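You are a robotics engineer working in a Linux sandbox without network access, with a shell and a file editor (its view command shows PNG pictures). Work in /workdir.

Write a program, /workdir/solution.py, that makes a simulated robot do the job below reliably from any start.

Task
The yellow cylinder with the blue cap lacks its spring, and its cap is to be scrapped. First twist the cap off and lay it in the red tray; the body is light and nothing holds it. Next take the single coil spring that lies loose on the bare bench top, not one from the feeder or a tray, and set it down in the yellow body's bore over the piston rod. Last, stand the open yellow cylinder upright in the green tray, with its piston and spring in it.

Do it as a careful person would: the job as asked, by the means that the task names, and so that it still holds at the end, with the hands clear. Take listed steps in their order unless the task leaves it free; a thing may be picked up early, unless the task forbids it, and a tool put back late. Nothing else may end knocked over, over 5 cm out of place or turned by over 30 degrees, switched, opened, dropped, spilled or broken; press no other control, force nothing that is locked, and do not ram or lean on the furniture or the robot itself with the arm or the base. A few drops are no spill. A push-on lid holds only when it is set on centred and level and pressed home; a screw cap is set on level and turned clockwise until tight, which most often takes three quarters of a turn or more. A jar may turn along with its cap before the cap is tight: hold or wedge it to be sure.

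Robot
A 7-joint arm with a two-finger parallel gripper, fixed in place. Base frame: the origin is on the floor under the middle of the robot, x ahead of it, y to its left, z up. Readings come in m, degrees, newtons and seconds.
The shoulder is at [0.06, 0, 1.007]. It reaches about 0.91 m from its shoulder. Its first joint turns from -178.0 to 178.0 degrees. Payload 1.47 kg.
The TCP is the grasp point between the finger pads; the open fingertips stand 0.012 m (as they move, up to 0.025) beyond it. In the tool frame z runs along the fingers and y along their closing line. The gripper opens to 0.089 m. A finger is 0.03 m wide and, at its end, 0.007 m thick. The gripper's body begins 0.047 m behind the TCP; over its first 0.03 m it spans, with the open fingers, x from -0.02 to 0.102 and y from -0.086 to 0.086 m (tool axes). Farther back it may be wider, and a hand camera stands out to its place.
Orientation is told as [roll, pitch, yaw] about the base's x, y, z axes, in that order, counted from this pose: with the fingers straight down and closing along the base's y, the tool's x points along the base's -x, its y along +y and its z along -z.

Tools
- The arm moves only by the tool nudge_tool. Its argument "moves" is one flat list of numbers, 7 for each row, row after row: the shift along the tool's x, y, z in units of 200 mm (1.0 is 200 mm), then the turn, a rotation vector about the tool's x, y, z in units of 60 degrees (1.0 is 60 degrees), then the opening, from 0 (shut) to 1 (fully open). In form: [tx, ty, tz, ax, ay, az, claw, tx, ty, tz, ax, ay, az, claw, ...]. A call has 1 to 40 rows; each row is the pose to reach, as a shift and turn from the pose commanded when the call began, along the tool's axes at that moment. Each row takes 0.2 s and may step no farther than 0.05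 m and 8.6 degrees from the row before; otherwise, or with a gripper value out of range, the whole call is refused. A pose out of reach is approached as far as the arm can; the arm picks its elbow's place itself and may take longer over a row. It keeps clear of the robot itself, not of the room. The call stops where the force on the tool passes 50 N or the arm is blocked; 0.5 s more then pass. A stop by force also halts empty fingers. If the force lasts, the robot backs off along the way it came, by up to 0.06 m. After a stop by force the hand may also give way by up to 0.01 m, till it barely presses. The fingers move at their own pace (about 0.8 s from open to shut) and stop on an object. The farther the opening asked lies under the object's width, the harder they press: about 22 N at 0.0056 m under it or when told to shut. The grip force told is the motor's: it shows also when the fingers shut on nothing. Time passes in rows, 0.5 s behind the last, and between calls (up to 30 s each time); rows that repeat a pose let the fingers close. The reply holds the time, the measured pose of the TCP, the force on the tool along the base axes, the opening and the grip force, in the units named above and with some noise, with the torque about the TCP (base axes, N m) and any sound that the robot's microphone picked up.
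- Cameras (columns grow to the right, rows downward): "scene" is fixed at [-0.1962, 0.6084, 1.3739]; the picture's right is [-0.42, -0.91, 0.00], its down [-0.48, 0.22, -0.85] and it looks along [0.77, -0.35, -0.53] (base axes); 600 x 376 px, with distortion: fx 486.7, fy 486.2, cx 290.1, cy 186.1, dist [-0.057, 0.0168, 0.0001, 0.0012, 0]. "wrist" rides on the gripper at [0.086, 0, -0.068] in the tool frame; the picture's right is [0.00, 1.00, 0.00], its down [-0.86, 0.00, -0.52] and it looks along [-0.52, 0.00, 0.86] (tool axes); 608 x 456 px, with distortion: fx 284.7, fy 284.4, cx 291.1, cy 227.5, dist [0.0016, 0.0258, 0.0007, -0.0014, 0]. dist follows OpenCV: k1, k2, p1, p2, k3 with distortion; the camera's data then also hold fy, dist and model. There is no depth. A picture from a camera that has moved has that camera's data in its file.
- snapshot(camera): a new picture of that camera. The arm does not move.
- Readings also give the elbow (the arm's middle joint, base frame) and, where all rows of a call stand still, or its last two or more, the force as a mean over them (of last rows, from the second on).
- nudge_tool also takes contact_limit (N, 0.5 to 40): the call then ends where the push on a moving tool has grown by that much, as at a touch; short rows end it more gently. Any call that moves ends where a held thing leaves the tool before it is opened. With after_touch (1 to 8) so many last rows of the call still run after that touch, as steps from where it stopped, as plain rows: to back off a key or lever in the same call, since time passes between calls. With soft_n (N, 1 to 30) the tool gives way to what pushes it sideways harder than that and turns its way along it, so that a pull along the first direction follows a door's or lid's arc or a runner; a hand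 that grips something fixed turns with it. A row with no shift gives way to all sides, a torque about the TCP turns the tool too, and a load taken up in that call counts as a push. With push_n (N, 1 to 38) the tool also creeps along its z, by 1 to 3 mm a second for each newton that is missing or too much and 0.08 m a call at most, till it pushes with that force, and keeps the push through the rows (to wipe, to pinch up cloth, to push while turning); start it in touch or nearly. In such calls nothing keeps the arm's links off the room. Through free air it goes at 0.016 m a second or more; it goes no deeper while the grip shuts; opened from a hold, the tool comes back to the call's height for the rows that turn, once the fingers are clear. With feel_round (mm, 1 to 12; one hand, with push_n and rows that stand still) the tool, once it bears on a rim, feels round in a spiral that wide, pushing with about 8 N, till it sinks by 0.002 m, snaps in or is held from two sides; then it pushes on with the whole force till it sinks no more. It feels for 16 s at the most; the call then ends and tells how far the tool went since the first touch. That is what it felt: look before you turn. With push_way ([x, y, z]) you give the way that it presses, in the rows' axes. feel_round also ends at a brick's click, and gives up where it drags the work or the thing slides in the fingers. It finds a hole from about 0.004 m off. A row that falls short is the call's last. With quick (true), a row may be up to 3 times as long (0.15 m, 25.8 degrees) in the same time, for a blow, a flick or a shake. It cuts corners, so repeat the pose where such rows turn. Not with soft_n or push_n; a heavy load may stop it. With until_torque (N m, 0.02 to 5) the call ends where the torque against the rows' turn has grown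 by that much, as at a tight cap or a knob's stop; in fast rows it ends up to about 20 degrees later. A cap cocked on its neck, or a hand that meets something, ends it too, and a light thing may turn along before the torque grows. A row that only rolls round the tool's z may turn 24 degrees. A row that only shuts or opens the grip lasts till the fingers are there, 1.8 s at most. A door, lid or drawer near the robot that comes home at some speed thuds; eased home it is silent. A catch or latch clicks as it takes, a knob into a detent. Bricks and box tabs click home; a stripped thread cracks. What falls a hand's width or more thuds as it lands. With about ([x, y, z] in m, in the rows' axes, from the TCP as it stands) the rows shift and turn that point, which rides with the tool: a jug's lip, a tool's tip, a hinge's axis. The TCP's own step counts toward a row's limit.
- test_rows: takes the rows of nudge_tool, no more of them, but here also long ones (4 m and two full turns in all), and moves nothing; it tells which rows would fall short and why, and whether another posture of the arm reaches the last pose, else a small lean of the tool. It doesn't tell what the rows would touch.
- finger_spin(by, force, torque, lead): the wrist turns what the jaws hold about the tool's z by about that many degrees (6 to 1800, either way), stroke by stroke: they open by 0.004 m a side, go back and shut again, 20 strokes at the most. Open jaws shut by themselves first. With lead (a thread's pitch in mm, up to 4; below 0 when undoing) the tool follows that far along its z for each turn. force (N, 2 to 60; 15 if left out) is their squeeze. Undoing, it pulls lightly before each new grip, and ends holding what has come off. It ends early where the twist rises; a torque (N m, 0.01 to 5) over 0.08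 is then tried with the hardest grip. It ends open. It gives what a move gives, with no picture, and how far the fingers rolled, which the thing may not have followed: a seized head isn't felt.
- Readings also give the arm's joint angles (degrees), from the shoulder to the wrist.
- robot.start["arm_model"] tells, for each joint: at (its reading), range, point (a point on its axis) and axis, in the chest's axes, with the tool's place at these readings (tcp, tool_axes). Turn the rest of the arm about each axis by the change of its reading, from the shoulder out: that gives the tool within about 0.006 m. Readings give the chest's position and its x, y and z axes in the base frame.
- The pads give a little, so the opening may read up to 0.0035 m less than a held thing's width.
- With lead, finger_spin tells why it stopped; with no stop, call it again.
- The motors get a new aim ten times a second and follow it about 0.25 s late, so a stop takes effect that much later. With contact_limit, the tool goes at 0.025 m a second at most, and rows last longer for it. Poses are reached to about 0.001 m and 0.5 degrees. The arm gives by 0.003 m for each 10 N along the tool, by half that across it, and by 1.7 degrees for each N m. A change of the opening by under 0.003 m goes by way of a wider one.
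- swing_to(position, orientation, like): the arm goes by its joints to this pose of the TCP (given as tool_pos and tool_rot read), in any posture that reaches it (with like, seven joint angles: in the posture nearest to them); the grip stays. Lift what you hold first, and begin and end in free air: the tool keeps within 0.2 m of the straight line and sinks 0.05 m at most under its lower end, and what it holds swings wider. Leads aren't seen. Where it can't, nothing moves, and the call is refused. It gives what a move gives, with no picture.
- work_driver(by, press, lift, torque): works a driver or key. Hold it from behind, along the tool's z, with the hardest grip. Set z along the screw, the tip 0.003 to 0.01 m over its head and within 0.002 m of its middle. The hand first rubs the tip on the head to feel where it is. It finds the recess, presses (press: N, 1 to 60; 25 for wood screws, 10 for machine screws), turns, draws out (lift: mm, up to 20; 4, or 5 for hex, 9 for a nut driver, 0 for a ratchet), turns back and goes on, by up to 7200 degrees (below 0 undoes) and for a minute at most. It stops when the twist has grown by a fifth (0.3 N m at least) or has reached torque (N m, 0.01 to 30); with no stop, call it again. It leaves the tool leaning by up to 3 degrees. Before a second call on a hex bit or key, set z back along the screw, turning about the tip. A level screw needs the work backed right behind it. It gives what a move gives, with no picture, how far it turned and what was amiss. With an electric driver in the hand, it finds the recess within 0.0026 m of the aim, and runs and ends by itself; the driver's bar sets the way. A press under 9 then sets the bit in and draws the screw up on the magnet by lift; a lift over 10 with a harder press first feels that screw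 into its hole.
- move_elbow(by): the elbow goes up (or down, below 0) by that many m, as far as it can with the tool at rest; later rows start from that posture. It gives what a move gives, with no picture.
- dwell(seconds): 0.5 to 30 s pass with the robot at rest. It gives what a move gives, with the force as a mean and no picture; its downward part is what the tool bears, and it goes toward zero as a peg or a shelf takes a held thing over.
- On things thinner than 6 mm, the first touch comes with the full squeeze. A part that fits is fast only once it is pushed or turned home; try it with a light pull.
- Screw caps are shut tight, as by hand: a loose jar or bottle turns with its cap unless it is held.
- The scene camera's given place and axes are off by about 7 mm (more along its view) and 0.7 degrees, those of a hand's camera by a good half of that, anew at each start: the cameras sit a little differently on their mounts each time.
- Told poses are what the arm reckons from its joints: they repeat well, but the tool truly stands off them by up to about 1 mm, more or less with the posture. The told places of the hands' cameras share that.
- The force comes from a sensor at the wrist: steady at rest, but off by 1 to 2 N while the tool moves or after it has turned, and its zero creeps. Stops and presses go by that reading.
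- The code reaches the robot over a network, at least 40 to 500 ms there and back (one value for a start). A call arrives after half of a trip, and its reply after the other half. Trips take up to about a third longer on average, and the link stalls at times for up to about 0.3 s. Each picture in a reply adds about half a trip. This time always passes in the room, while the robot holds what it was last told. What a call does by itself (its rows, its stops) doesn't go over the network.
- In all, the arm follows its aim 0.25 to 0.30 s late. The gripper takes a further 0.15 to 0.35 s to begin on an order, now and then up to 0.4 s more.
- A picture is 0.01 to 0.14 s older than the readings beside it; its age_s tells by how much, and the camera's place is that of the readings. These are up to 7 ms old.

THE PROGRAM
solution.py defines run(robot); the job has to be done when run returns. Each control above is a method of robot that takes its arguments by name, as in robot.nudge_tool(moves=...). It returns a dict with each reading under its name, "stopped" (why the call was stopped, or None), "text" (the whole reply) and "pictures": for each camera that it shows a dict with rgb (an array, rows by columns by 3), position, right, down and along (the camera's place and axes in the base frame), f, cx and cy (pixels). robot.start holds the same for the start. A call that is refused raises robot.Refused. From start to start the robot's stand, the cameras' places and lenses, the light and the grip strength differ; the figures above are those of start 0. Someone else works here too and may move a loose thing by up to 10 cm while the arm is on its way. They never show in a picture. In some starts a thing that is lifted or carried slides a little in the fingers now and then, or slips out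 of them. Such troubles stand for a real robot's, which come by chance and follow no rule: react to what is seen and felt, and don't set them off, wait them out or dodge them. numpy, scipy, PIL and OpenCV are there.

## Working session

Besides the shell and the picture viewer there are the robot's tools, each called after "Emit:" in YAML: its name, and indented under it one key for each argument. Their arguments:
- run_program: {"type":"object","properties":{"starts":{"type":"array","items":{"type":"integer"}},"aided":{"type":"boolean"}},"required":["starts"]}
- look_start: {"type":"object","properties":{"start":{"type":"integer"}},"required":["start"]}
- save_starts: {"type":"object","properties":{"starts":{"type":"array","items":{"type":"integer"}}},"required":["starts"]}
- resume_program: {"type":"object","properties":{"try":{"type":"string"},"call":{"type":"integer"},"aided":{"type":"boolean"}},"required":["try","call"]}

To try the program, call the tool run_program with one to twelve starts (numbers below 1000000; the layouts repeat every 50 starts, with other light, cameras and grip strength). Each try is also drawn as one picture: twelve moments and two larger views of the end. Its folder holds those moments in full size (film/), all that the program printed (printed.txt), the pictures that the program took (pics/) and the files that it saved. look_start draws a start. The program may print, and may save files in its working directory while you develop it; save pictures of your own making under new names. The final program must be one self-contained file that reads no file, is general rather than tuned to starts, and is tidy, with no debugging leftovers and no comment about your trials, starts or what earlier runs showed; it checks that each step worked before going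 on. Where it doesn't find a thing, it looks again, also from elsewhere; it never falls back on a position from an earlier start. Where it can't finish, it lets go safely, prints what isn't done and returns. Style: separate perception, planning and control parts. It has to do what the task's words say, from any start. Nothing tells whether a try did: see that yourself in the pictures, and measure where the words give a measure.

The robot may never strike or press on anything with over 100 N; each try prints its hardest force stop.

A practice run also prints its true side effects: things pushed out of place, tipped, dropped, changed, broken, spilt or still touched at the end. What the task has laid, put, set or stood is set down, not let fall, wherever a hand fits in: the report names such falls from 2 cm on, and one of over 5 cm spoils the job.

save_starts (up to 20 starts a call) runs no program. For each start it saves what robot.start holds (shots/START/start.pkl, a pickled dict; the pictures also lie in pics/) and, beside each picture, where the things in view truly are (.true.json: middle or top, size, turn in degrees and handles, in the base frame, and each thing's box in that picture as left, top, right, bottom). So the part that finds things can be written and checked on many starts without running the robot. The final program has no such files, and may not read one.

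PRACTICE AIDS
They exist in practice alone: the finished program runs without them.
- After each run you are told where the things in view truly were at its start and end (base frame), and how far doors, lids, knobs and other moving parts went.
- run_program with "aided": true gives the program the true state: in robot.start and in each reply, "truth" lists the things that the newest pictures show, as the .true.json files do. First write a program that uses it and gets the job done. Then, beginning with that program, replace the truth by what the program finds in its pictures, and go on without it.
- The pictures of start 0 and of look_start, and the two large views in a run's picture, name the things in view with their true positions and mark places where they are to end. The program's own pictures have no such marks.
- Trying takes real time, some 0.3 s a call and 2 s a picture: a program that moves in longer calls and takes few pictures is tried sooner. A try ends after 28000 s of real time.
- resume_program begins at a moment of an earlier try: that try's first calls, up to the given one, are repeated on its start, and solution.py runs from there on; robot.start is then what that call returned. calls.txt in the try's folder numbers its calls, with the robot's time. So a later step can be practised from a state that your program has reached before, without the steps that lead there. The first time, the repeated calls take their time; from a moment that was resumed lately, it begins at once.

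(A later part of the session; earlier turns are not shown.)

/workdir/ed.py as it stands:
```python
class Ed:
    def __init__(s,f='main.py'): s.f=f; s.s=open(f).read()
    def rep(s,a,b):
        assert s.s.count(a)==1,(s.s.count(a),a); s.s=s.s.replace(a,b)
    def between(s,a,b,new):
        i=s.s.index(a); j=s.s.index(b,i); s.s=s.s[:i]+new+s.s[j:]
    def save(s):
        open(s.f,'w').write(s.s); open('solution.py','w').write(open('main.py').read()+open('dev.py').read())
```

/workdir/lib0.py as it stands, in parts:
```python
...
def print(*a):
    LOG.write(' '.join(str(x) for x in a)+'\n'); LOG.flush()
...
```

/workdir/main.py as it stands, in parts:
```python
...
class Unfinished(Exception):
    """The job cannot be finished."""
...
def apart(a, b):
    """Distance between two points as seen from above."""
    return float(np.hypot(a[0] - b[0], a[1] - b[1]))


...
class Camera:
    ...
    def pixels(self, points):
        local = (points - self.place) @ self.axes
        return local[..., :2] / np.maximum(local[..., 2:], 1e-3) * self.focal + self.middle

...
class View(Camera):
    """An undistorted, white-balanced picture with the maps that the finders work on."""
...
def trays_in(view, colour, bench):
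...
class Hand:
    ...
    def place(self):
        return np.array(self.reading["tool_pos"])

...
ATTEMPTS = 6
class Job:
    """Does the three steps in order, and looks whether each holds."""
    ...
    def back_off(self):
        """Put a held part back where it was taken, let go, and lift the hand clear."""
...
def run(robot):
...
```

View /workdir/runs/030_start73/film.png

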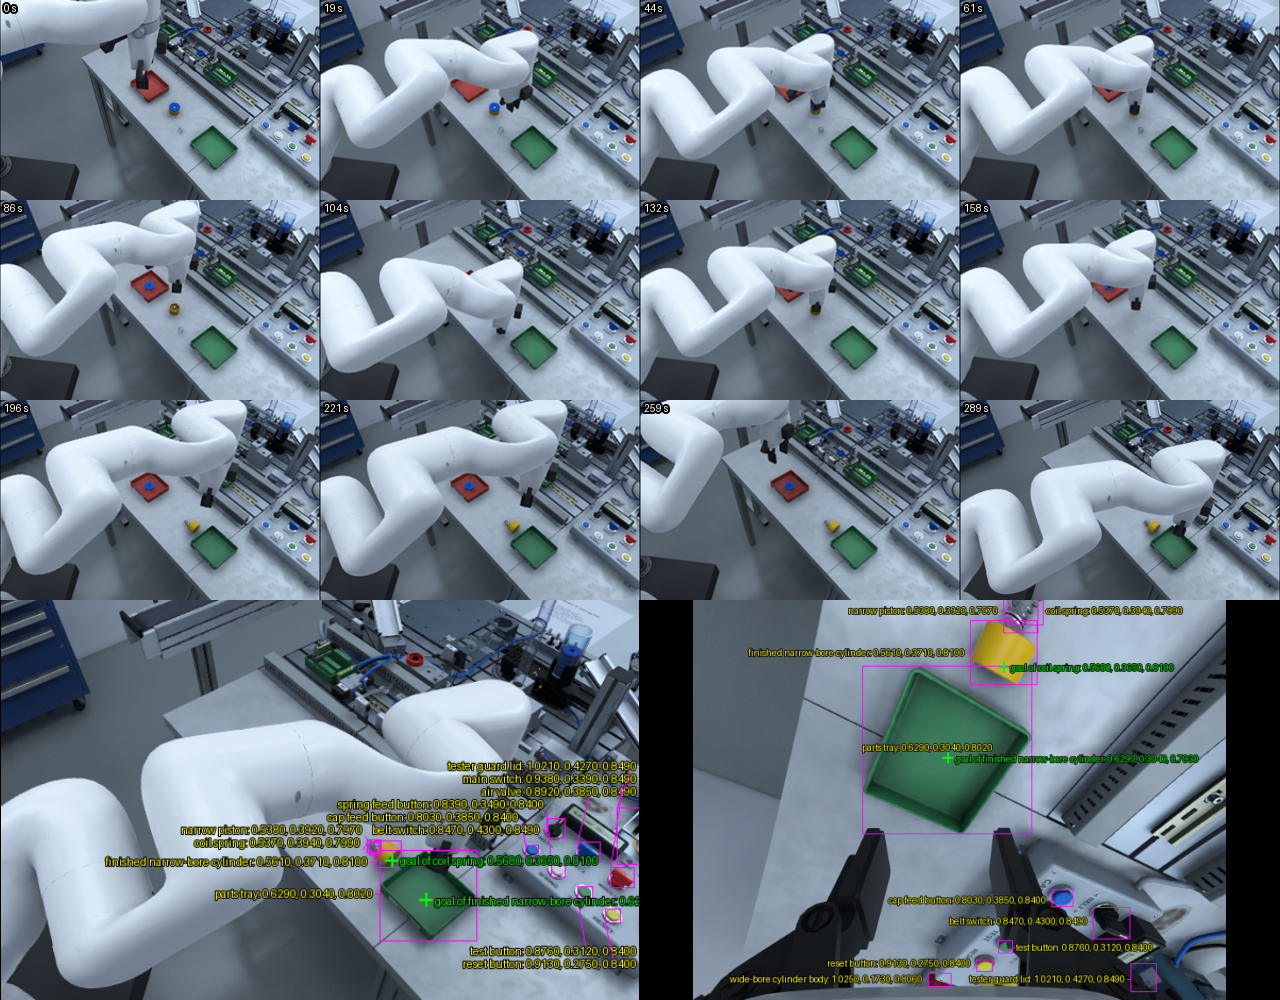

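```bash
cd /workdir && cat > e11.py <<'EOF'
from ed import Ed
e=Ed()
e.rep('''ATTEMPTS = 6
''','''ATTEMPTS = 6
GOALS = {"cap": "the cap in the red tray", "spring": "the spring in the bore",
         "body": "the cylinder upright in the green tray"}
''')
e.between('        self.steps = (("the cap is not','    def back_off(self):','''        self.done = set()                # the parts that have been seen where they belong

    def do(self):
        """Go through the steps till one whole pass finds nothing left to do."""
        steps = (("cap", self.cap_is_scrapped, self.scrap_cap),
                 ("spring", self.spring_is_fitted, self.fit_spring),
                 ("body", self.body_is_delivered, self.deliver_body))
        self.persist(self.survey)
        for _ in range(4):
            if not any([self.see_through(*step) for step in steps]):
                return

    def persist(self, action):
        for _ in range(ATTEMPTS):
            try:
                return action()
            except Setback as setback:
                self.recover(setback)
        raise Unfinished("too many attempts failed")

    def see_through(self, part, holds, act):
        """Repeat a step till it is seen to hold; tells whether anything had to be done."""
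        self.done.discard(part)
        for attempt in range(ATTEMPTS + 1):
            if self.persist(holds):
                self.done.add(part)
                return attempt > 0
            if attempt < ATTEMPTS:
                try:
                    act()
                except Setback as setback:
                    self.recover(setback)
        raise Unfinished("too many attempts failed")

    def recover(self, setback):
        print(f"Setback: {setback}.")
        self.back_off()

''')
e.rep('''        over_foot = hand.place[2] - body.place[2]
''','''        self.done.discard("spring")
        over_foot = hand.place[2] - body.place[2]
''')
i=e.s.index('def run(robot):')
e.s=e.s[:i]+'''def run(robot):
    job = Job(robot)
    try:
        job.do()
    except (Unfinished, Setback, robot.Refused, ValueError) as error:
        print(f"Giving up: {error}.")
        try:
            job.back_off()
        except (Setback, robot.Refused) as second:
            print(f"The hand could not be lifted clear: {second}.")
    missing = [goal for part, goal in GOALS.items() if part not in job.done]
    if missing:
        print(f"Not done, or not seen to hold: {'; '.join(missing)}.")
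    else:
        print(f"Done: {'; '.join(GOALS.values())}.")
'''
e.save()
EOF
PYTHONPATH=. python3 e11.py && python3 - <<'EOF'
import ast,re,collections
src=open('/workdir/main.py').read(); t=ast.parse(src)
words=collections.Counter(re.findall(r'[A-Za-z_]\w*',src))
names=[n.name for n in ast.walk(t) if isinstance(n,(ast.FunctionDef,ast.ClassDef))]
for n in t.body:
    if isinstance(n,ast.Assign):
        names+=[x.id for x in ast.walk(n.targets[0]) if isinstance(x,ast.Name)]
print('used once:',[n for n in names if words[n]<2])
for f in ast.walk(t):
    if isinstance(f,ast.FunctionDef):
        st={x.id for x in ast.walk(f) if isinstance(x,ast.Name) and isinstance(x.ctx,ast.Store)}|{a.arg for a in f.args.args}
        ld={x.id for x in ast.walk(f) if isinstance(x,ast.Name) and isinstance(x.ctx,ast.Load)}
        if st-ld-{'_','self'}: print(f.name,st-ld-{'_','self'})
print('longest',max(map(len,src.split('\n'))),'over 110:',sum(len(l)>110 for l in src.split('\n')),'lines',src.count('\n'))
print(re.findall(r'.*\b(?:truth|open\(|pickle|trial|debug)\b.*',src))
EOF
grep -l " swing " runs/02*/log.txt | wc -l; grep -h " swing " runs/02*/log.txt | cut -c1-150 | head -5
```

```text
used once: ['run']
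longest 118 over 110: 14 lines 1194
[]
5
2 swing t 2.5 [0.3935, 0.0437, 1.0991] [0.1, 0.1, -37.4] F [0.2, -0.4, 0.2] w 0.0888 g 0.0 J [8, -1, -135] {'position': [0.3935, 0.0435, 1.0994], 'ori
3 swing t 3.2 [0.3898, 0.0356, 1.0917] [0.0, 0.0, -38.9] F [0.6, -0.5, -0.5] w 0.0888 g 0.1 J [8, -1, -134] {'position': [0.3896, 0.0355, 1.0922], 'or
3 swing t 2.8 [0.5006, -0.0062, 1.0306] [0.2, 0.1, -45.8] F [-0.1, 0.1, 0.0] w 0.0888 g 0.1 J [-1, 0, -135] {'position': [0.5007, -0.0062, 1.0303], 'o
3 swing t 2.6 [0.4243, 0.0543, 1.0994] [-0.1, -0.3, -36.5] F [-0.1, 0.1, 0.1] w 0.0889 g 0.1 J [9, 0, -135] {'position': [0.424, 0.054, 1.0998], 'orie
3 swing t 2.6 [0.4079, 0.0926, 1.0565] [0.0, 0.1, -30.3] F [-0.1, 0.0, -0.2] w 0.0888 g 0.0 J [29, -12, -130] {'position': [0.408, 0.0924, 1.0568], 'o
```

```bash
cd /workdir && cp main.py solution.py && cp main.py src/main_031.py && md5sum solution.py
```

```text
09dd09c14b60dc9de3745b7f406a607d  solution.py
```

Emit:
run_program:
  starts: [101,212,323,434,545,656,767,878,989,1100,1217,1333]
  aided: false

```text
start 101: the program ran to its end; ended at 179 s after 137 calls; force stops 0; side effects: none; picture: runs/031_start101/film.png
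truly, at the start (base frame, m): finished narrow-bore cylinder middle [0.523, 0.41, 0.802], turned -45.0 degrees; coil spring middle [0.551, 0.325, 0.798], turned -45.0 degrees; yellow finished cylinder bore top [0.523, 0.41, 0.793], turned -75.0 degrees; good tray top [0.665, 0.269, 0.793], turned -45.0 degrees; parts tray middle [0.417, 0.516, 0.802], turned -45.0 degrees
truly, at the end (base frame, m): finished narrow-bore cylinder middle [0.666, 0.269, 0.806], turned -54.0 degrees; coil spring middle [0.666, 0.27, 0.809], turned -54.0 degrees; yellow finished cylinder bore top [0.666, 0.269, 0.797], turned -84.0 degrees; good tray top [0.665, 0.269, 0.793], turned -45.0 degrees; narrow piston middle [0.666, 0.269, 0.808], turned -84.0 degrees; parts tray middle [0.665, 0.269, 0.802], turned -45.0 degrees; cap feed button middle [0.838, 0.35, 0.84], slid to -0.0 (shut 0.0, open 0.004); spring feed button middle [0.875, 0.314, 0.84], slid to -0.0 (shut 0.0, open 0.004); test button middle [0.911, 0.277, 0.84], slid to -0.0 (shut 0.0, open 0.004); belt switch middle [0.882, 0.395, 0.849], turned to 0.0 degrees (shut -50.0, open 50.0); air valve middle [0.928, 0.35, 0.849], turned to 90.0 degrees (shut 0.0, open 90.0); reset button middle [0.948, 0.24, 0.84], slid to -0.0 (shut 0.0, open 0.004); main switch middle [0.973, 0.304, 0.849], turned to 90.0 degrees (shut 0.0, open 90.0); tester guard lid middle [1.056, 0.392, 0.849], turned to -0.0 degrees (shut 0.0, open 100.0); wide-bore cylinder body middle [1.06, 0.138, 0.806], turned -45.0 degrees
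truly, parts that move: cap feed button slides from 0 (shut) to 4 (open) mm: -0 at the start, -0 to -0 on the way, -0 at the end; belt switch turns from -50 (shut) to 50 (open) degrees: 0 at the start, 0 to 0 on the way, 0 at the end; spring feed button slides from 0 (shut) to 4 (open) mm: -0 at the start, -0 to -0 on the way, -0 at the end; air valve turns from 0 (shut) to 90 (open) degrees: 90 at the start, 90 to 90 on the way, 90 at the end; test button slides from 0 (shut) to 4 (open) mm: -0 at the start, -0 to -0 on the way, -0 at the end; spring shuttle slides from 0 (shut) to 69 (open) mm: 0 at the start, 0 to 0 on the way, 0 at the end; reset button slides from 0 (shut) to 4 (open) mm: -0 at the start, -0 to -0 on the way, -0 at the end; main switch turns from 0 (shut) to 90 (open) degrees: 90 at the start, 90 to 90 on the way, 90 at the end
Done: the cap in the red tray; the spring in the bore; the cylinder upright in the green tray.

start 212: the program ran to its end; ended at 182 s after 134 calls; force stops 0; side effects: none; picture: runs/031_start212/film.png
truly, at the start (base frame, m): finished narrow-bore cylinder middle [0.417, 0.446, 0.802], turned -45.0 degrees; coil spring middle [0.445, 0.361, 0.798], turned -45.0 degrees; yellow finished cylinder bore top [0.417, 0.446, 0.793], turned -75.0 degrees; good tray top [0.558, 0.304, 0.793], turned -45.0 degrees; parts tray middle [0.558, 0.304, 0.802], turned -45.0 degrees; cylinder cap middle [0.417, 0.446, 0.814], turned -45.0 degrees; narrow piston middle [0.417, 0.446, 0.804], turned -75.0 degrees; cap feed button middle [0.732, 0.386, 0.84], slid to -0.0 (shut 0.0, open 0.004); spring feed button middle [0.768, 0.349, 0.84], slid to -0.0 (shut 0.0, open 0.004); parts tray middle [0.311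, 0.552, 0.802], turned -45.0 degrees; belt switch middle [0.776, 0.43, 0.849], turned to 0.0 degrees (shut -50.0, open 50.0); test button middle [0.805, 0.312, 0.84], slid to -0.0 (shut 0.0, open 0.004); air valve middle [0.822, 0.385, 0.849], turned to 90.0 degrees (shut 0.0, open 90.0); reset button middle [0.842, 0.275, 0.84], slid to -0.0 (shut 0.0, open 0.004); main switch middle [0.867, 0.34, 0.849], turned to 90.0 degrees (shut 0.0, open 90.0)
truly, at the end (base frame, m): finished narrow-bore cylinder middle [0.558, 0.305, 0.806], turned -56.0 degrees; coil spring middle [0.558, 0.305, 0.809], turned -55.0 degrees; yellow finished cylinder bore top [0.558, 0.305, 0.797], turned -86.0 degrees; good tray top [0.558, 0.304, 0.793], turned -45.0 degrees; narrow piston middle [0.558, 0.305, 0.808], turned -86.0 degrees; parts tray middle [0.558, 0.304, 0.802], turned -45.0 degrees; cap feed button middle [0.732, 0.386, 0.84], slid to -0.0 (shut 0.0, open 0.004); test button middle [0.805, 0.312, 0.84], slid to -0.0 (shut 0.0, open 0.004); belt switch middle [0.776, 0.43, 0.849], turned to 0.0 degrees (shut -50.0, open 50.0); reset button middle [0.842, 0.275, 0.84], slid to -0.0 (shut 0.0, open 0.004); main switch middle [0.867, 0.34, 0.849], turned to 90.0 degrees (shut 0.0, open 90.0); emergency stop middle [0.92, 0.28, 0.862], slid to 0.0 (shut 0.0, open 0.008); cylinder cap middle [0.312, 0.552, 0.799], turned 100.0 degrees; parts tray middle [0.311, 0.552, 0.802], turned -45.0 degrees; wide-bore cylinder body middle [0.954, 0.173, 0.806], turned -45.0 degrees
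truly, parts that move: cap feed button slides from 0 (shut) to 4 (open) mm: -0 at the start, -0 to -0 on the way, -0 at the end; spring feed button slides from 0 (shut) to 4 (open) mm: -0 at the start, -0 to -0 on the way, -0 at the end; belt switch turns from -50 (shut) to 50 (open) degrees: 0 at the start, 0 to 0 on the way, 0 at the end; test button slides from 0 (shut) to 4 (open) mm: -0 at the start, -0 to -0 on the way, -0 at the end; air valve turns from 0 (shut) to 90 (open) degrees: 90 at the start, 90 to 90 on the way, 90 at the end; reset button slides from 0 (shut) to 4 (open) mm: -0 at the start, -0 to -0 on the way, -0 at the end; main switch turns from 0 (shut) to 90 (open) degrees: 90 at the start, 90 to 90 on the way, 90 at the end; spring shuttle slides from 0 (shut) to 69 (open) mm: 0 at the start, 0 to 0 on the way, 0 at the end
Done: the cap in the red tray; the spring in the bore; the cylinder upright in the green tray.

start 323: the program ran to its end; ended at 199 s after 134 calls; force stops 0; side effects: none; picture: runs/031_start323/film.png
truly, at the start (base frame, m): finished narrow-bore cylinder middle [0.488, 0.446, 0.802], turned -45.0 degrees; coil spring middle [0.516, 0.361, 0.798], turned -45.0 degrees; yellow finished cylinder bore top [0.488, 0.446, 0.793], turned -75.0 degrees; good tray top [0.629, 0.304, 0.793], turned -45.0 degrees; parts tray middle [0.629, 0.304, 0.802], turned -45.0 degrees
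truly, at the end (base frame, m): finished narrow-bore cylinder middle [0.629, 0.304, 0.806], turned -56.0 degrees; coil spring middle [0.63, 0.304, 0.809], turned -52.0 degrees; yellow finished cylinder bore top [0.629, 0.304, 0.797], turned -86.0 degrees; good tray top [0.629, 0.304, 0.793], turned -45.0 degrees; narrow piston middle [0.629, 0.304, 0.808], turned -86.0 degrees; parts tray middle [0.629, 0.304, 0.802], turned -45.0 degrees; cap feed button middle [0.802, 0.386, 0.84], slid to -0.0 (shut 0.0, open 0.004); spring feed button middle [0.839, 0.349, 0.84], slid to -0.0 (shut 0.0, open 0.004); test button middle [0.876, 0.312, 0.84], slid to -0.0 (shut 0.0, open 0.004); belt switch middle [0.847, 0.43, 0.849], turned to 0.0 degrees (shut -50.0, open 50.0); air valve middle [0.892, 0.385, 0.849], turned to 90.0 degrees (shut 0.0, open 90.0); reset button middle [0.913, 0.275, 0.84], slid to -0.0 (shut 0.0, open 0.004); main switch middle [0.937, 0.34, 0.849], turned to 90.0 degrees (shut 0.0, open 90.0); emergency stop middle [0.991, 0.28, 0.862], slid to 0.0 (shut 0.0, open 0.008); cylinder cap middle [0.382, 0.553, 0.799], turned 97.0 degrees; parts tray middle [0.382, 0.552, 0.802], turned -45.0 degrees
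truly, parts that move: cap feed button slides from 0 (shut) to 4 (open) mm: -0 at the start, -0 to -0 on the way, -0 at the end; belt switch turns from -50 (shut) to 50 (open) degrees: 0 at the start, 0 to 0 on the way, 0 at the end; spring feed button slides from 0 (shut) to 4 (open) mm: -0 at the start, -0 to -0 on the way, -0 at the end; air valve turns from 0 (shut) to 90 (open) degrees: 90 at the start, 90 to 90 on the way, 90 at the end; test button slides from 0 (shut) to 4 (open) mm: -0 at the start, -0 to -0 on the way, -0 at the end; spring shuttle slides from 0 (shut) to 69 (open) mm: 0 at the start, 0 to 0 on the way, 0 at the end; reset button slides from 0 (shut) to 4 (open) mm: -0 at the start, -0 to -0 on the way, -0 at the end; main switch turns from 0 (shut) to 90 (open) degrees: 90 at the start, 90 to 90 on the way, 90 at the end
Done: the cap in the red tray; the spring in the bore; the cylinder upright in the green tray.

start 434: the program ran to its end; ended at 227 s after 153 calls; force stops 0; side effects: none; picture: runs/031_start434/film.png
truly, at the start (base frame, m): finished narrow-bore cylinder middle [0.488, 0.446, 0.802], turned -45.0 degrees; coil spring middle [0.516, 0.361, 0.798], turned -45.0 degrees; yellow finished cylinder bore top [0.488, 0.446, 0.793], turned -75.0 degrees; good tray top [0.629, 0.304, 0.793], turned -45.0 degrees; parts tray middle [0.382, 0.552, 0.802], turned -45.0 degrees; cylinder cap middle [0.488, 0.446, 0.814], turned -45.0 degrees
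truly, at the end (base frame, m): finished narrow-bore cylinder middle [0.629, 0.303, 0.806], turned -57.0 degrees; coil spring middle [0.629, 0.303, 0.809], turned -34.0 degrees; yellow finished cylinder bore top [0.629, 0.303, 0.797], turned -87.0 degrees; good tray top [0.629, 0.304, 0.793], turned -45.0 degrees; narrow piston middle [0.629, 0.303, 0.808], turned -87.0 degrees; parts tray middle [0.629, 0.304, 0.802], turned -45.0 degrees; cap feed button middle [0.802, 0.386, 0.84], slid to -0.0 (shut 0.0, open 0.004); spring feed button middle [0.839, 0.349, 0.84], slid to -0.0 (shut 0.0, open 0.004); test button middle [0.876, 0.312, 0.84], slid to -0.0 (shut 0.0, open 0.004); belt switch middle [0.847, 0.43, 0.849], turned to 0.0 degrees (shut -50.0, open 50.0); air valve middle [0.892, 0.385, 0.849], turned to 90.0 degrees (shut 0.0, open 90.0); reset button middle [0.913, 0.275, 0.84], slid to -0.0 (shut 0.0, open 0.004); main switch middle [0.937, 0.34, 0.849], turned to 90.0 degrees (shut 0.0, open 90.0); emergency stop middle [0.991, 0.28, 0.862], slid to 0.0 (shut 0.0, open 0.008); cylinder cap middle [0.382, 0.553, 0.799], turned 112.0 degrees; parts tray middle [0.382, 0.552, 0.802], turned -45.0 degrees
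truly, parts that move: cap feed button slides from 0 (shut) to 4 (open) mm: -0 at the start, -0 to -0 on the way, -0 at the end; belt switch turns from -50 (shut) to 50 (open) degrees: 0 at the start, 0 to 0 on the way, 0 at the end; spring feed button slides from 0 (shut) to 4 (open) mm: -0 at the start, -0 to -0 on the way, -0 at the end; air valve turns from 0 (shut) to 90 (open) degrees: 90 at the start, 90 to 90 on the way, 90 at the end; test button slides from 0 (shut) to 4 (open) mm: -0 at the start, -0 to -0 on the way, -0 at the end; spring shuttle slides from 0 (shut) to 69 (open) mm: 0 at the start, 0 to 0 on the way, 0 at the end; reset button slides from 0 (shut) to 4 (open) mm: -0 at the start, -0 to -0 on the way, -0 at the end; main switch turns from 0 (shut) to 90 (open) degrees: 90 at the start, 90 to 90 on the way, 90 at the end
Setback: the spring has moved.
Done: the cap in the red tray; the spring in the bore; the cylinder upright in the green tray.

start 545: the program ran to its end; ended at 232 s after 139 calls; force stops 0; side effects: none; picture: runs/031_start545/film.png
truly, at the start (base frame, m): finished narrow-bore cylinder middle [0.488, 0.446, 0.802], turned -45.0 degrees; coil spring middle [0.516, 0.361, 0.798], turned -45.0 degrees; yellow finished cylinder bore top [0.488, 0.446, 0.793], turned -75.0 degrees; good tray top [0.629, 0.304, 0.793], turned -45.0 degrees; parts tray middle [0.629, 0.304, 0.802], turned -45.0 degrees; cylinder cap middle [0.488, 0.446, 0.814], turned -45.0 degrees
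truly, at the end (base frame, m): finished narrow-bore cylinder middle [0.63, 0.305, 0.806], turned -54.0 degrees; coil spring middle [0.63, 0.304, 0.809], turned -52.0 degrees; yellow finished cylinder bore top [0.63, 0.305, 0.797], turned -84.0 degrees; good tray top [0.629, 0.304, 0.793], turned -45.0 degrees; narrow piston middle [0.63, 0.305, 0.808], turned -84.0 degrees; parts tray middle [0.629, 0.304, 0.802], turned -45.0 degrees; cap feed button middle [0.802, 0.386, 0.84], slid to -0.0 (shut 0.0, open 0.004); spring feed button middle [0.839, 0.349, 0.84], slid to -0.0 (shut 0.0, open 0.004); test button middle [0.876, 0.312, 0.84], slid to -0.0 (shut 0.0, open 0.004); belt switch middle [0.847, 0.43, 0.849], turned to 0.0 degrees (shut -50.0, open 50.0); air valve middle [0.892, 0.385, 0.849], turned to 90.0 degrees (shut 0.0, open 90.0); reset button middle [0.913, 0.275, 0.84], slid to -0.0 (shut 0.0, open 0.004); main switch middle [0.937, 0.34, 0.849], turned to 90.0 degrees (shut 0.0, open 90.0); emergency stop middle [0.991, 0.28, 0.862], slid to 0.0 (shut 0.0, open 0.008); cylinder cap middle [0.383, 0.553, 0.799], turned 99.0 degrees; parts tray middle [0.382, 0.552, 0.802], turned -45.0 degrees
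truly, parts that move: cap feed button slides from 0 (shut) to 4 (open) mm: -0 at the start, -0 to -0 on the way, -0 at the end; belt switch turns from -50 (shut) to 50 (open) degrees: 0 at the start, 0 to 0 on the way, 0 at the end; spring feed button slides from 0 (shut) to 4 (open) mm: -0 at the start, -0 to -0 on the way, -0 at the end; air valve turns from 0 (shut) to 90 (open) degrees: 90 at the start, 90 to 90 on the way, 90 at the end; test button slides from 0 (shut) to 4 (open) mm: -0 at the start, -0 to -0 on the way, -0 at the end; spring shuttle slides from 0 (shut) to 69 (open) mm: 0 at the start, 0 to 0 on the way, 0 at the end; reset button slides from 0 (shut) to 4 (open) mm: -0 at the start, -0 to -0 on the way, -0 at the end; main switch turns from 0 (shut) to 90 (open) degrees: 90 at the start, 90 to 90 on the way, 90 at the end
Done: the cap in the red tray; the spring in the bore; the cylinder upright in the green tray.

start 656: the program ran to its end; ended at 209 s after 131 calls; force stops 0; side effects: none; picture: runs/031_start656/film.png
truly, at the start (base frame, m): finished narrow-bore cylinder middle [0.417, 0.446, 0.802], turned -45.0 degrees; coil spring middle [0.445, 0.361, 0.798], turned -45.0 degrees; yellow finished cylinder bore top [0.417, 0.446, 0.793], turned -75.0 degrees; good tray top [0.558, 0.304, 0.793], turned -45.0 degrees; parts tray middle [0.558, 0.304, 0.802], turned -45.0 degrees; cylinder cap middle [0.417, 0.446, 0.814], turned -45.0 degrees; narrow piston middle [0.417, 0.446, 0.804], turned -75.0 degrees
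truly, at the end (base frame, m): finished narrow-bore cylinder middle [0.559, 0.305, 0.806], turned -58.0 degrees; coil spring middle [0.558, 0.305, 0.809], turned -55.0 degrees; yellow finished cylinder bore top [0.559, 0.305, 0.797], turned -88.0 degrees; good tray top [0.558, 0.304, 0.793], turned -45.0 degrees; narrow piston middle [0.559, 0.304, 0.808], turned -88.0 degrees; parts tray middle [0.558, 0.304, 0.802], turned -45.0 degrees; cap feed button middle [0.732, 0.386, 0.84], slid to -0.0 (shut 0.0, open 0.004); spring feed button middle [0.768, 0.349, 0.84], slid to -0.0 (shut 0.0, open 0.004); test button middle [0.805, 0.312, 0.84], slid to -0.0 (shut 0.0, open 0.004); belt switch middle [0.776, 0.43, 0.849], turned to 0.0 degrees (shut -50.0, open 50.0); air valve middle [0.822, 0.385, 0.849], turned to 90.0 degrees (shut 0.0, open 90.0); reset button middle [0.842, 0.275, 0.84], slid to -0.0 (shut 0.0, open 0.004); main switch middle [0.867, 0.34, 0.849], turned to 90.0 degrees (shut 0.0, open 90.0); cylinder cap middle [0.312, 0.553, 0.799], turned 98.0 degrees; parts tray middle [0.311, 0.552, 0.802], turned -45.0 degrees
truly, parts that move: cap feed button slides from 0 (shut) to 4 (open) mm: -0 at the start, -0 to -0 on the way, -0 at the end; belt switch turns from -50 (shut) to 50 (open) degrees: 0 at the start, 0 to 0 on the way, 0 at the end; spring feed button slides from 0 (shut) to 4 (open) mm: -0 at the start, -0 to -0 on the way, -0 at the end; air valve turns from 0 (shut) to 90 (open) degrees: 90 at the start, 90 to 90 on the way, 90 at the end; test button slides from 0 (shut) to 4 (open) mm: -0 at the start, -0 to -0 on the way, -0 at the end; spring shuttle slides from 0 (shut) to 69 (open) mm: 0 at the start, 0 to 0 on the way, 0 at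 the end; main switch turns from 0 (shut) to 90 (open) degrees: 90 at the start, 90 to 90 on the way, 90 at the end; reset button slides from 0 (shut) to 4 (open) mm: -0 at the start, -0 to -0 on the way, -0 at the end
Done: the cap in the red tray; the spring in the bore; the cylinder upright in the green tray.

start 767: the program ran to its end; ended at 164 s after 126 calls; force stops 0; side effects: none; picture: runs/031_start767/film.png
truly, at the start (base frame, m): finished narrow-bore cylinder middle [0.488, 0.446, 0.802], turned -45.0 degrees; coil spring middle [0.516, 0.361, 0.798], turned -45.0 degrees; yellow finished cylinder bore top [0.488, 0.446, 0.793], turned -75.0 degrees; good tray top [0.629, 0.304, 0.793], turned -45.0 degrees; cylinder cap middle [0.488, 0.446, 0.814], turned -45.0 degrees; parts tray middle [0.382, 0.552, 0.802], turned -45.0 degrees; parts tray middle [0.629, 0.304, 0.802], turned -45.0 degrees
truly, at the end (base frame, m): finished narrow-bore cylinder middle [0.63, 0.303, 0.806], turned -54.0 degrees; coil spring middle [0.63, 0.304, 0.809], turned -51.0 degrees; yellow finished cylinder bore top [0.63, 0.303, 0.797], turned -84.0 degrees; good tray top [0.629, 0.304, 0.793], turned -45.0 degrees; narrow piston middle [0.63, 0.304, 0.808], turned -84.0 degrees; parts tray middle [0.629, 0.304, 0.802], turned -45.0 degrees; cap feed button middle [0.802, 0.386, 0.84], slid to -0.0 (shut 0.0, open 0.004); spring feed button middle [0.839, 0.349, 0.84], slid to -0.0 (shut 0.0, open 0.004); test button middle [0.876, 0.312, 0.84], slid to -0.0 (shut 0.0, open 0.004); belt switch middle [0.847, 0.43, 0.849], turned to 0.0 degrees (shut -50.0, open 50.0); air valve middle [0.892, 0.385, 0.849], turned to 90.0 degrees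 (shut 0.0, open 90.0); reset button middle [0.913, 0.275, 0.84], slid to -0.0 (shut 0.0, open 0.004); main switch middle [0.937, 0.34, 0.849], turned to 90.0 degrees (shut 0.0, open 90.0); emergency stop middle [0.991, 0.28, 0.862], slid to 0.0 (shut 0.0, open 0.008); cylinder cap middle [0.382, 0.552, 0.799], turned 98.0 degrees; parts tray middle [0.382, 0.552, 0.802], turned -45.0 degrees
truly, parts that move: cap feed button slides from 0 (shut) to 4 (open) mm: -0 at the start, -0 to -0 on the way, -0 at the end; belt switch turns from -50 (shut) to 50 (open) degrees: 0 at the start, 0 to 0 on the way, 0 at the end; spring feed button slides from 0 (shut) to 4 (open) mm: -0 at the start, -0 to -0 on the way, -0 at the end; air valve turns from 0 (shut) to 90 (open) degrees: 90 at the start, 90 to 90 on the way, 90 at the end; test button slides from 0 (shut) to 4 (open) mm: -0 at the start, -0 to -0 on the way, -0 at the end; spring shuttle slides from 0 (shut) to 69 (open) mm: 0 at the start, 0 to 0 on the way, 0 at the end; reset button slides from 0 (shut) to 4 (open) mm: -0 at the start, -0 to -0 on the way, -0 at the end; main switch turns from 0 (shut) to 90 (open) degrees: 90 at the start, 90 to 90 on the way, 90 at the end
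Done: the cap in the red tray; the spring in the bore; the cylinder upright in the green tray.

start 878: the program ran to its end; ended at 174 s after 131 calls; force stops 0; side effects: none; picture: runs/031_start878/film.png
truly, at the start (base frame, m): finished narrow-bore cylinder middle [0.452, 0.41, 0.802], turned -45.0 degrees; coil spring middle [0.481, 0.325, 0.798], turned -45.0 degrees; yellow finished cylinder bore top [0.452, 0.41, 0.793], turned -75.0 degrees; good tray top [0.594, 0.269, 0.793], turned -45.0 degrees; parts tray middle [0.346, 0.516, 0.802], turned -45.0 degrees; cylinder cap middle [0.452, 0.41, 0.814], turned -45.0 degrees
truly, at the end (base frame, m): finished narrow-bore cylinder middle [0.595, 0.269, 0.806], turned -55.0 degrees; coil spring middle [0.595, 0.269, 0.809], turned -53.0 degrees; yellow finished cylinder bore top [0.595, 0.269, 0.797], turned -85.0 degrees; good tray top [0.594, 0.269, 0.793], turned -45.0 degrees; narrow piston middle [0.595, 0.269, 0.808], turned -85.0 degrees; parts tray middle [0.594, 0.269, 0.802], turned -45.0 degrees; cap feed button middle [0.767, 0.35, 0.84], slid to -0.0 (shut 0.0, open 0.004); spring feed button middle [0.804, 0.314, 0.84], slid to -0.0 (shut 0.0, open 0.004); test button middle [0.841, 0.277, 0.84], slid to -0.0 (shut 0.0, open 0.004); belt switch middle [0.812, 0.395, 0.849], turned to 0.0 degrees (shut -50.0, open 50.0); air valve middle [0.857, 0.35, 0.849], turned to 90.0 degrees (shut 0.0, open 90.0); reset button middle [0.877, 0.24, 0.84], slid to -0.0 (shut 0.0, open 0.004); main switch middle [0.902, 0.304, 0.849], turned to 90.0 degrees (shut 0.0, open 90.0); emergency stop middle [0.955, 0.244, 0.862], slid to 0.0 (shut 0.0, open 0.008); cylinder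 cap middle [0.347, 0.517, 0.799], turned 99.0 degrees; parts tray middle [0.346, 0.516, 0.802], turned -45.0 degrees
truly, parts that move: cap feed button slides from 0 (shut) to 4 (open) mm: -0 at the start, -0 to -0 on the way, -0 at the end; belt switch turns from -50 (shut) to 50 (open) degrees: 0 at the start, 0 to 0 on the way, 0 at the end; spring feed button slides from 0 (shut) to 4 (open) mm: -0 at the start, -0 to -0 on the way, -0 at the end; air valve turns from 0 (shut) to 90 (open) degrees: 90 at the start, 90 to 90 on the way, 90 at the end; test button slides from 0 (shut) to 4 (open) mm: -0 at the start, -0 to -0 on the way, -0 at the end; spring shuttle slides from 0 (shut) to 69 (open) mm: 0 at the start, 0 to 0 on the way, 0 at the end; reset button slides from 0 (shut) to 4 (open) mm: -0 at the start, -0 to -0 on the way, -0 at the end; main switch turns from 0 (shut) to 90 (open) degrees: 90 at the start, 90 to 90 on the way, 90 at the end
Done: the cap in the red tray; the spring in the bore; the cylinder upright in the green tray.

start 989: the program ran to its end; ended at 163 s after 138 calls; force stops 0; side effects: none; picture: runs/031_start989/film.png
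truly, at the start (base frame, m): finished narrow-bore cylinder middle [0.452, 0.481, 0.802], turned -45.0 degrees; coil spring middle [0.481, 0.396, 0.798], turned -45.0 degrees; yellow finished cylinder bore top [0.452, 0.481, 0.793], turned -75.0 degrees; good tray top [0.594, 0.34, 0.793], turned -45.0 degrees; cylinder cap middle [0.452, 0.481, 0.814], turned -45.0 degrees; parts tray middle [0.346, 0.587, 0.802], turned -45.0 degrees; parts tray middle [0.594, 0.34, 0.802], turned -45.0 degrees
truly, at the end (base frame, m): finished narrow-bore cylinder middle [0.595, 0.339, 0.806], turned -56.0 degrees; coil spring middle [0.595, 0.339, 0.809], turned -57.0 degrees; yellow finished cylinder bore top [0.595, 0.339, 0.797], turned -86.0 degrees; good tray top [0.594, 0.34, 0.793], turned -45.0 degrees; narrow piston middle [0.595, 0.339, 0.808], turned -86.0 degrees; parts tray middle [0.594, 0.34, 0.802], turned -45.0 degrees; cap feed button middle [0.767, 0.421, 0.84], slid to -0.0 (shut 0.0, open 0.004); spring feed button middle [0.804, 0.384, 0.84], slid to -0.0 (shut 0.0, open 0.004); test button middle [0.841, 0.348, 0.84], slid to -0.0 (shut 0.0, open 0.004); belt switch middle [0.812, 0.466, 0.849], turned to 0.0 degrees (shut -50.0, open 50.0); air valve middle [0.857, 0.42, 0.849], turned to 90.0 degrees (shut 0.0, open 90.0); reset button middle [0.877, 0.311, 0.84], slid to -0.0 (shut 0.0, open 0.004); main switch middle [0.902, 0.375, 0.849], turned to 90.0 degrees (shut 0.0, open 90.0); emergency stop middle [0.955, 0.315, 0.862], slid to 0.0 (shut 0.0, open 0.008); wide-bore cylinder body middle [0.989, 0.209, 0.806], turned -45.0 degrees
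truly, parts that move: cap feed button slides from 0 (shut) to 4 (open) mm: -0 at the start, -0 to -0 on the way, -0 at the end; belt switch turns from -50 (shut) to 50 (open) degrees: 0 at the start, 0 to 0 on the way, 0 at the end; spring feed button slides from 0 (shut) to 4 (open) mm: -0 at the start, -0 to -0 on the way, -0 at the end; air valve turns from 0 (shut) to 90 (open) degrees: 90 at the start, 90 to 90 on the way, 90 at the end; test button slides from 0 (shut) to 4 (open) mm: -0 at the start, -0 to -0 on the way, -0 at the end; spring shuttle slides from 0 (shut) to 69 (open) mm: 0 at the start, 0 to 0 on the way, 0 at the end; main switch turns from 0 (shut) to 90 (open) degrees: 90 at the start, 90 to 90 on the way, 90 at the end; reset button slides from 0 (shut) to 4 (open) mm: -0 at the start, -0 to -0 on the way, -0 at the end
Done: the cap in the red tray; the spring in the bore; the cylinder upright in the green tray.

start 1100: the program ran to its end; ended at 204 s after 137 calls; force stops 0; side effects: none; picture: runs/031_start1100/film.png
truly, at the start (base frame, m): finished narrow-bore cylinder middle [0.417, 0.446, 0.802], turned -45.0 degrees; coil spring middle [0.445, 0.361, 0.798], turned -45.0 degrees; yellow finished cylinder bore top [0.417, 0.446, 0.793], turned -75.0 degrees; good tray top [0.558, 0.304, 0.793], turned -45.0 degrees; parts tray middle [0.558, 0.304, 0.802], turned -45.0 degrees; cylinder cap middle [0.417, 0.446, 0.814], turned -45.0 degrees; narrow piston middle [0.417, 0.446, 0.804], turned -75.0 degrees; cap feed button middle [0.732, 0.386, 0.84], slid to -0.0 (shut 0.0, open 0.004); spring feed button middle [0.768, 0.349, 0.84], slid to -0.0 (shut 0.0, open 0.004)
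truly, at the end (base frame, m): finished narrow-bore cylinder middle [0.559, 0.304, 0.806], turned -57.0 degrees; coil spring middle [0.559, 0.304, 0.809], turned -55.0 degrees; yellow finished cylinder bore top [0.559, 0.304, 0.797], turned -87.0 degrees; good tray top [0.558, 0.304, 0.793], turned -45.0 degrees; narrow piston middle [0.559, 0.304, 0.808], turned -87.0 degrees; parts tray middle [0.558, 0.304, 0.802], turned -45.0 degrees; cap feed button middle [0.732, 0.386, 0.84], slid to -0.0 (shut 0.0, open 0.004); spring feed button middle [0.768, 0.349, 0.84], slid to -0.0 (shut 0.0, open 0.004); test button middle [0.805, 0.312, 0.84], slid to -0.0 (shut 0.0, open 0.004); belt switch middle [0.776, 0.43, 0.849], turned to 0.0 degrees (shut -50.0, open 50.0); air valve middle [0.822, 0.385, 0.849], turned to 90.0 degrees (shut 0.0, open 90.0); reset button middle [0.842, 0.275, 0.84], slid to -0.0 (shut 0.0, open 0.004); main switch middle [0.867, 0.34, 0.849], turned to 90.0 degrees (shut 0.0, open 90.0); emergency stop middle [0.92, 0.28, 0.862], slid to 0.0 (shut 0.0, open 0.008); cylinder cap middle [0.312, 0.552, 0.799], turned 99.0 degrees; parts tray middle [0.311, 0.552, 0.802], turned -45.0 degrees
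truly, parts that move: cap feed button slides from 0 (shut) to 4 (open) mm: -0 at the start, -0 to -0 on the way, -0 at the end; spring feed button slides from 0 (shut) to 4 (open) mm: -0 at the start, -0 to -0 on the way, -0 at the end; belt switch turns from -50 (shut) to 50 (open) degrees: 0 at the start, 0 to 0 on the way, 0 at the end; air valve turns from 0 (shut) to 90 (open) degrees: 90 at the start, 90 to 90 on the way, 90 at the end; test button slides from 0 (shut) to 4 (open) mm: -0 at the start, -0 to -0 on the way, -0 at the end; spring shuttle slides from 0 (shut) to 69 (open) mm: 0 at the start, 0 to 0 on the way, 0 at the end; reset button slides from 0 (shut) to 4 (open) mm: -0 at the start, -0 to -0 on the way, -0 at the end; main switch turns from 0 (shut) to 90 (open) degrees: 90 at the start, 90 to 90 on the way, 90 at the end
Done: the cap in the red tray; the spring in the bore; the cylinder upright in the green tray.

start 1217: the program ran to its end; ended at 172 s after 138 calls; force stops 0; side effects: none; picture: runs/031_start1217/film.png
truly, at the start (base frame, m): finished narrow-bore cylinder middle [0.488, 0.446, 0.802], turned -45.0 degrees; coil spring middle [0.516, 0.361, 0.798], turned -45.0 degrees; yellow finished cylinder bore top [0.488, 0.446, 0.793], turned -75.0 degrees; good tray top [0.629, 0.304, 0.793], turned -45.0 degrees; parts tray middle [0.629, 0.304, 0.802], turned -45.0 degrees
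truly, at the end (base frame, m): finished narrow-bore cylinder middle [0.63, 0.304, 0.806], turned -54.0 degrees; coil spring middle [0.63, 0.304, 0.809], turned -54.0 degrees; yellow finished cylinder bore top [0.63, 0.304, 0.797], turned -84.0 degrees; good tray top [0.629, 0.304, 0.793], turned -45.0 degrees; narrow piston middle [0.63, 0.304, 0.808], turned -84.0 degrees; parts tray middle [0.629, 0.304, 0.802], turned -45.0 degrees; cap feed button middle [0.802, 0.386, 0.84], slid to -0.0 (shut 0.0, open 0.004); spring feed button middle [0.839, 0.349, 0.84], slid to -0.0 (shut 0.0, open 0.004); test button middle [0.876, 0.312, 0.84], slid to -0.0 (shut 0.0, open 0.004); belt switch middle [0.847, 0.43, 0.849], turned to 0.0 degrees (shut -50.0, open 50.0); air valve middle [0.892, 0.385, 0.849], turned to 90.0 degrees (shut 0.0, open 90.0); reset button middle [0.913, 0.275, 0.84], slid to -0.0 (shut 0.0, open 0.004); main switch middle [0.937, 0.34, 0.849], turned to 90.0 degrees (shut 0.0, open 90.0); emergency stop middle [0.991, 0.28, 0.862], slid to 0.0 (shut 0.0, open 0.008); cylinder cap middle [0.381, 0.553, 0.799], turned 100.0 degrees; parts tray middle [0.382, 0.552, 0.802], turned -45.0 degrees
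truly, parts that move: cap feed button slides from 0 (shut) to 4 (open) mm: -0 at the start, -0 to -0 on the way, -0 at the end; belt switch turns from -50 (shut) to 50 (open) degrees: 0 at the start, 0 to 0 on the way, 0 at the end; spring feed button slides from 0 (shut) to 4 (open) mm: -0 at the start, -0 to -0 on the way, -0 at the end; air valve turns from 0 (shut) to 90 (open) degrees: 90 at the start, 90 to 90 on the way, 90 at the end; test button slides from 0 (shut) to 4 (open) mm: -0 at the start, -0 to -0 on the way, -0 at the end; spring shuttle slides from 0 (shut) to 69 (open) mm: 0 at the start, 0 to 0 on the way, 0 at the end; reset button slides from 0 (shut) to 4 (open) mm: -0 at the start, -0 to -0 on the way, -0 at the end; main switch turns from 0 (shut) to 90 (open) degrees: 90 at the start, 90 to 90 on the way, 90 at the end
Done: the cap in the red tray; the spring in the bore; the cylinder upright in the green tray.

start 1333: the program ran to its end; ended at 197 s after 137 calls; force stops 0; side effects: none; picture: runs/031_start1333/film.png
truly, at the start (base frame, m): finished narrow-bore cylinder middle [0.452, 0.41, 0.802], turned -45.0 degrees; coil spring middle [0.481, 0.325, 0.798], turned -45.0 degrees; yellow finished cylinder bore top [0.452, 0.41, 0.793], turned -75.0 degrees; good tray top [0.594, 0.269, 0.793], turned -45.0 degrees; parts tray middle [0.346, 0.516, 0.802], turned -45.0 degrees; cylinder cap middle [0.452, 0.41, 0.814], turned -45.0 degrees; parts tray middle [0.594, 0.269, 0.802], turned -45.0 degrees
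truly, at the end (base frame, m): finished narrow-bore cylinder middle [0.594, 0.269, 0.806], turned -55.0 degrees; coil spring middle [0.595, 0.269, 0.809], turned -52.0 degrees; yellow finished cylinder bore top [0.594, 0.269, 0.797], turned -85.0 degrees; good tray top [0.594, 0.269, 0.793], turned -45.0 degrees; narrow piston middle [0.594, 0.269, 0.808], turned -85.0 degrees; parts tray middle [0.594, 0.269, 0.802], turned -45.0 degrees; cap feed button middle [0.767, 0.35, 0.84], slid to -0.0 (shut 0.0, open 0.004); spring feed button middle [0.804, 0.314, 0.84], slid to -0.0 (shut 0.0, open 0.004); test button middle [0.841, 0.277, 0.84], slid to -0.0 (shut 0.0, open 0.004); belt switch middle [0.812, 0.395, 0.849], turned to 0.0 degrees (shut -50.0, open 50.0); air valve middle [0.857, 0.35, 0.849], turned to 90.0 degrees (shut 0.0, open 90.0); reset button middle [0.877, 0.24, 0.84], slid to -0.0 (shut 0.0, open 0.004); main switch middle [0.902, 0.304, 0.849], turned to 90.0 degrees (shut 0.0, open 90.0); emergency stop middle [0.955, 0.244, 0.862], slid to 0.0 (shut 0.0, open 0.008); parts tray middle [0.346, 0.516, 0.802], turned -45.0 degrees; tester guard lid middle [0.985, 0.392, 0.849], turned to -0.0 degrees (shut 0.0, open 100.0)
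truly, parts that move: cap feed button slides from 0 (shut) to 4 (open) mm: -0 at the start, -0 to -0 on the way, -0 at the end; belt switch turns from -50 (shut) to 50 (open) degrees: 0 at the start, 0 to 0 on the way, 0 at the end; spring feed button slides from 0 (shut) to 4 (open) mm: -0 at the start, -0 to -0 on the way, -0 at the end; air valve turns from 0 (shut) to 90 (open) degrees: 90 at the start, 90 to 90 on the way, 90 at the end; test button slides from 0 (shut) to 4 (open) mm: -0 at the start, -0 to -0 on the way, -0 at the end; spring shuttle slides from 0 (shut) to 69 (open) mm: 0 at the start, 0 to 0 on the way, 0 at the end; reset button slides from 0 (shut) to 4 (open) mm: -0 at the start, -0 to -0 on the way, -0 at the end; main switch turns from 0 (shut) to 90 (open) degrees: 90 at the start, 90 to 90 on the way, 90 at the end
Done: the cap in the red tray; the spring in the bore; the cylinder upright in the green tray.
```

```bash
cd /workdir && cat > ends.py <<'EOF'
"""ends.py NNN out.png : last red-tray and green-tray wrist pictures of each try"""
import sys,glob,json,cv2,numpy as np
import main as M
T=[]
for d in sorted(glob.glob(f'runs/{sys.argv[1]}_*'),key=lambda d:int(d.split('start')[1])):
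    fs=[f for f in sorted(glob.glob(d+'/pics/*wrist.png'))][::-1]; pair=[]
    for col in ('red','green'):
        for f in fs[:12]:
            j=json.load(open(f[:-4]+'.json')); im=cv2.imread(f); j['rgb']=im[...,::-1].copy(); v=M.View(j,np.zeros(6))
            t=[t for t in M.trays_in(v,col,0.79) if M.apart(t.place,v.place)<0.11]
            if t:
                x,y=v.pixels(t[0].place); c=cv2.resize(cv2.getRectSubPix(im,(170,170),(float(x),float(y))),(200,200),interpolation=cv2.INTER_CUBIC)
                cv2.putText(c,d.split('start')[1]+' #'+f.split('/')[-1][:3],(2,14),0,0.5,(0,255,255),1); pair.append(c); break
        else: pair.append(np.zeros((200,200,3),np.uint8))
    T.append(np.hstack(pair))
while len(T)%3: T.append(0*T[0])
cv2.imwrite(sys.argv[2],np.vstack([np.hstack(T[i:i+3]) for i in range(0,len(T),3)]))
EOF
python3 ends.py 031 v/ends031.png
```

```text
(no output)
```

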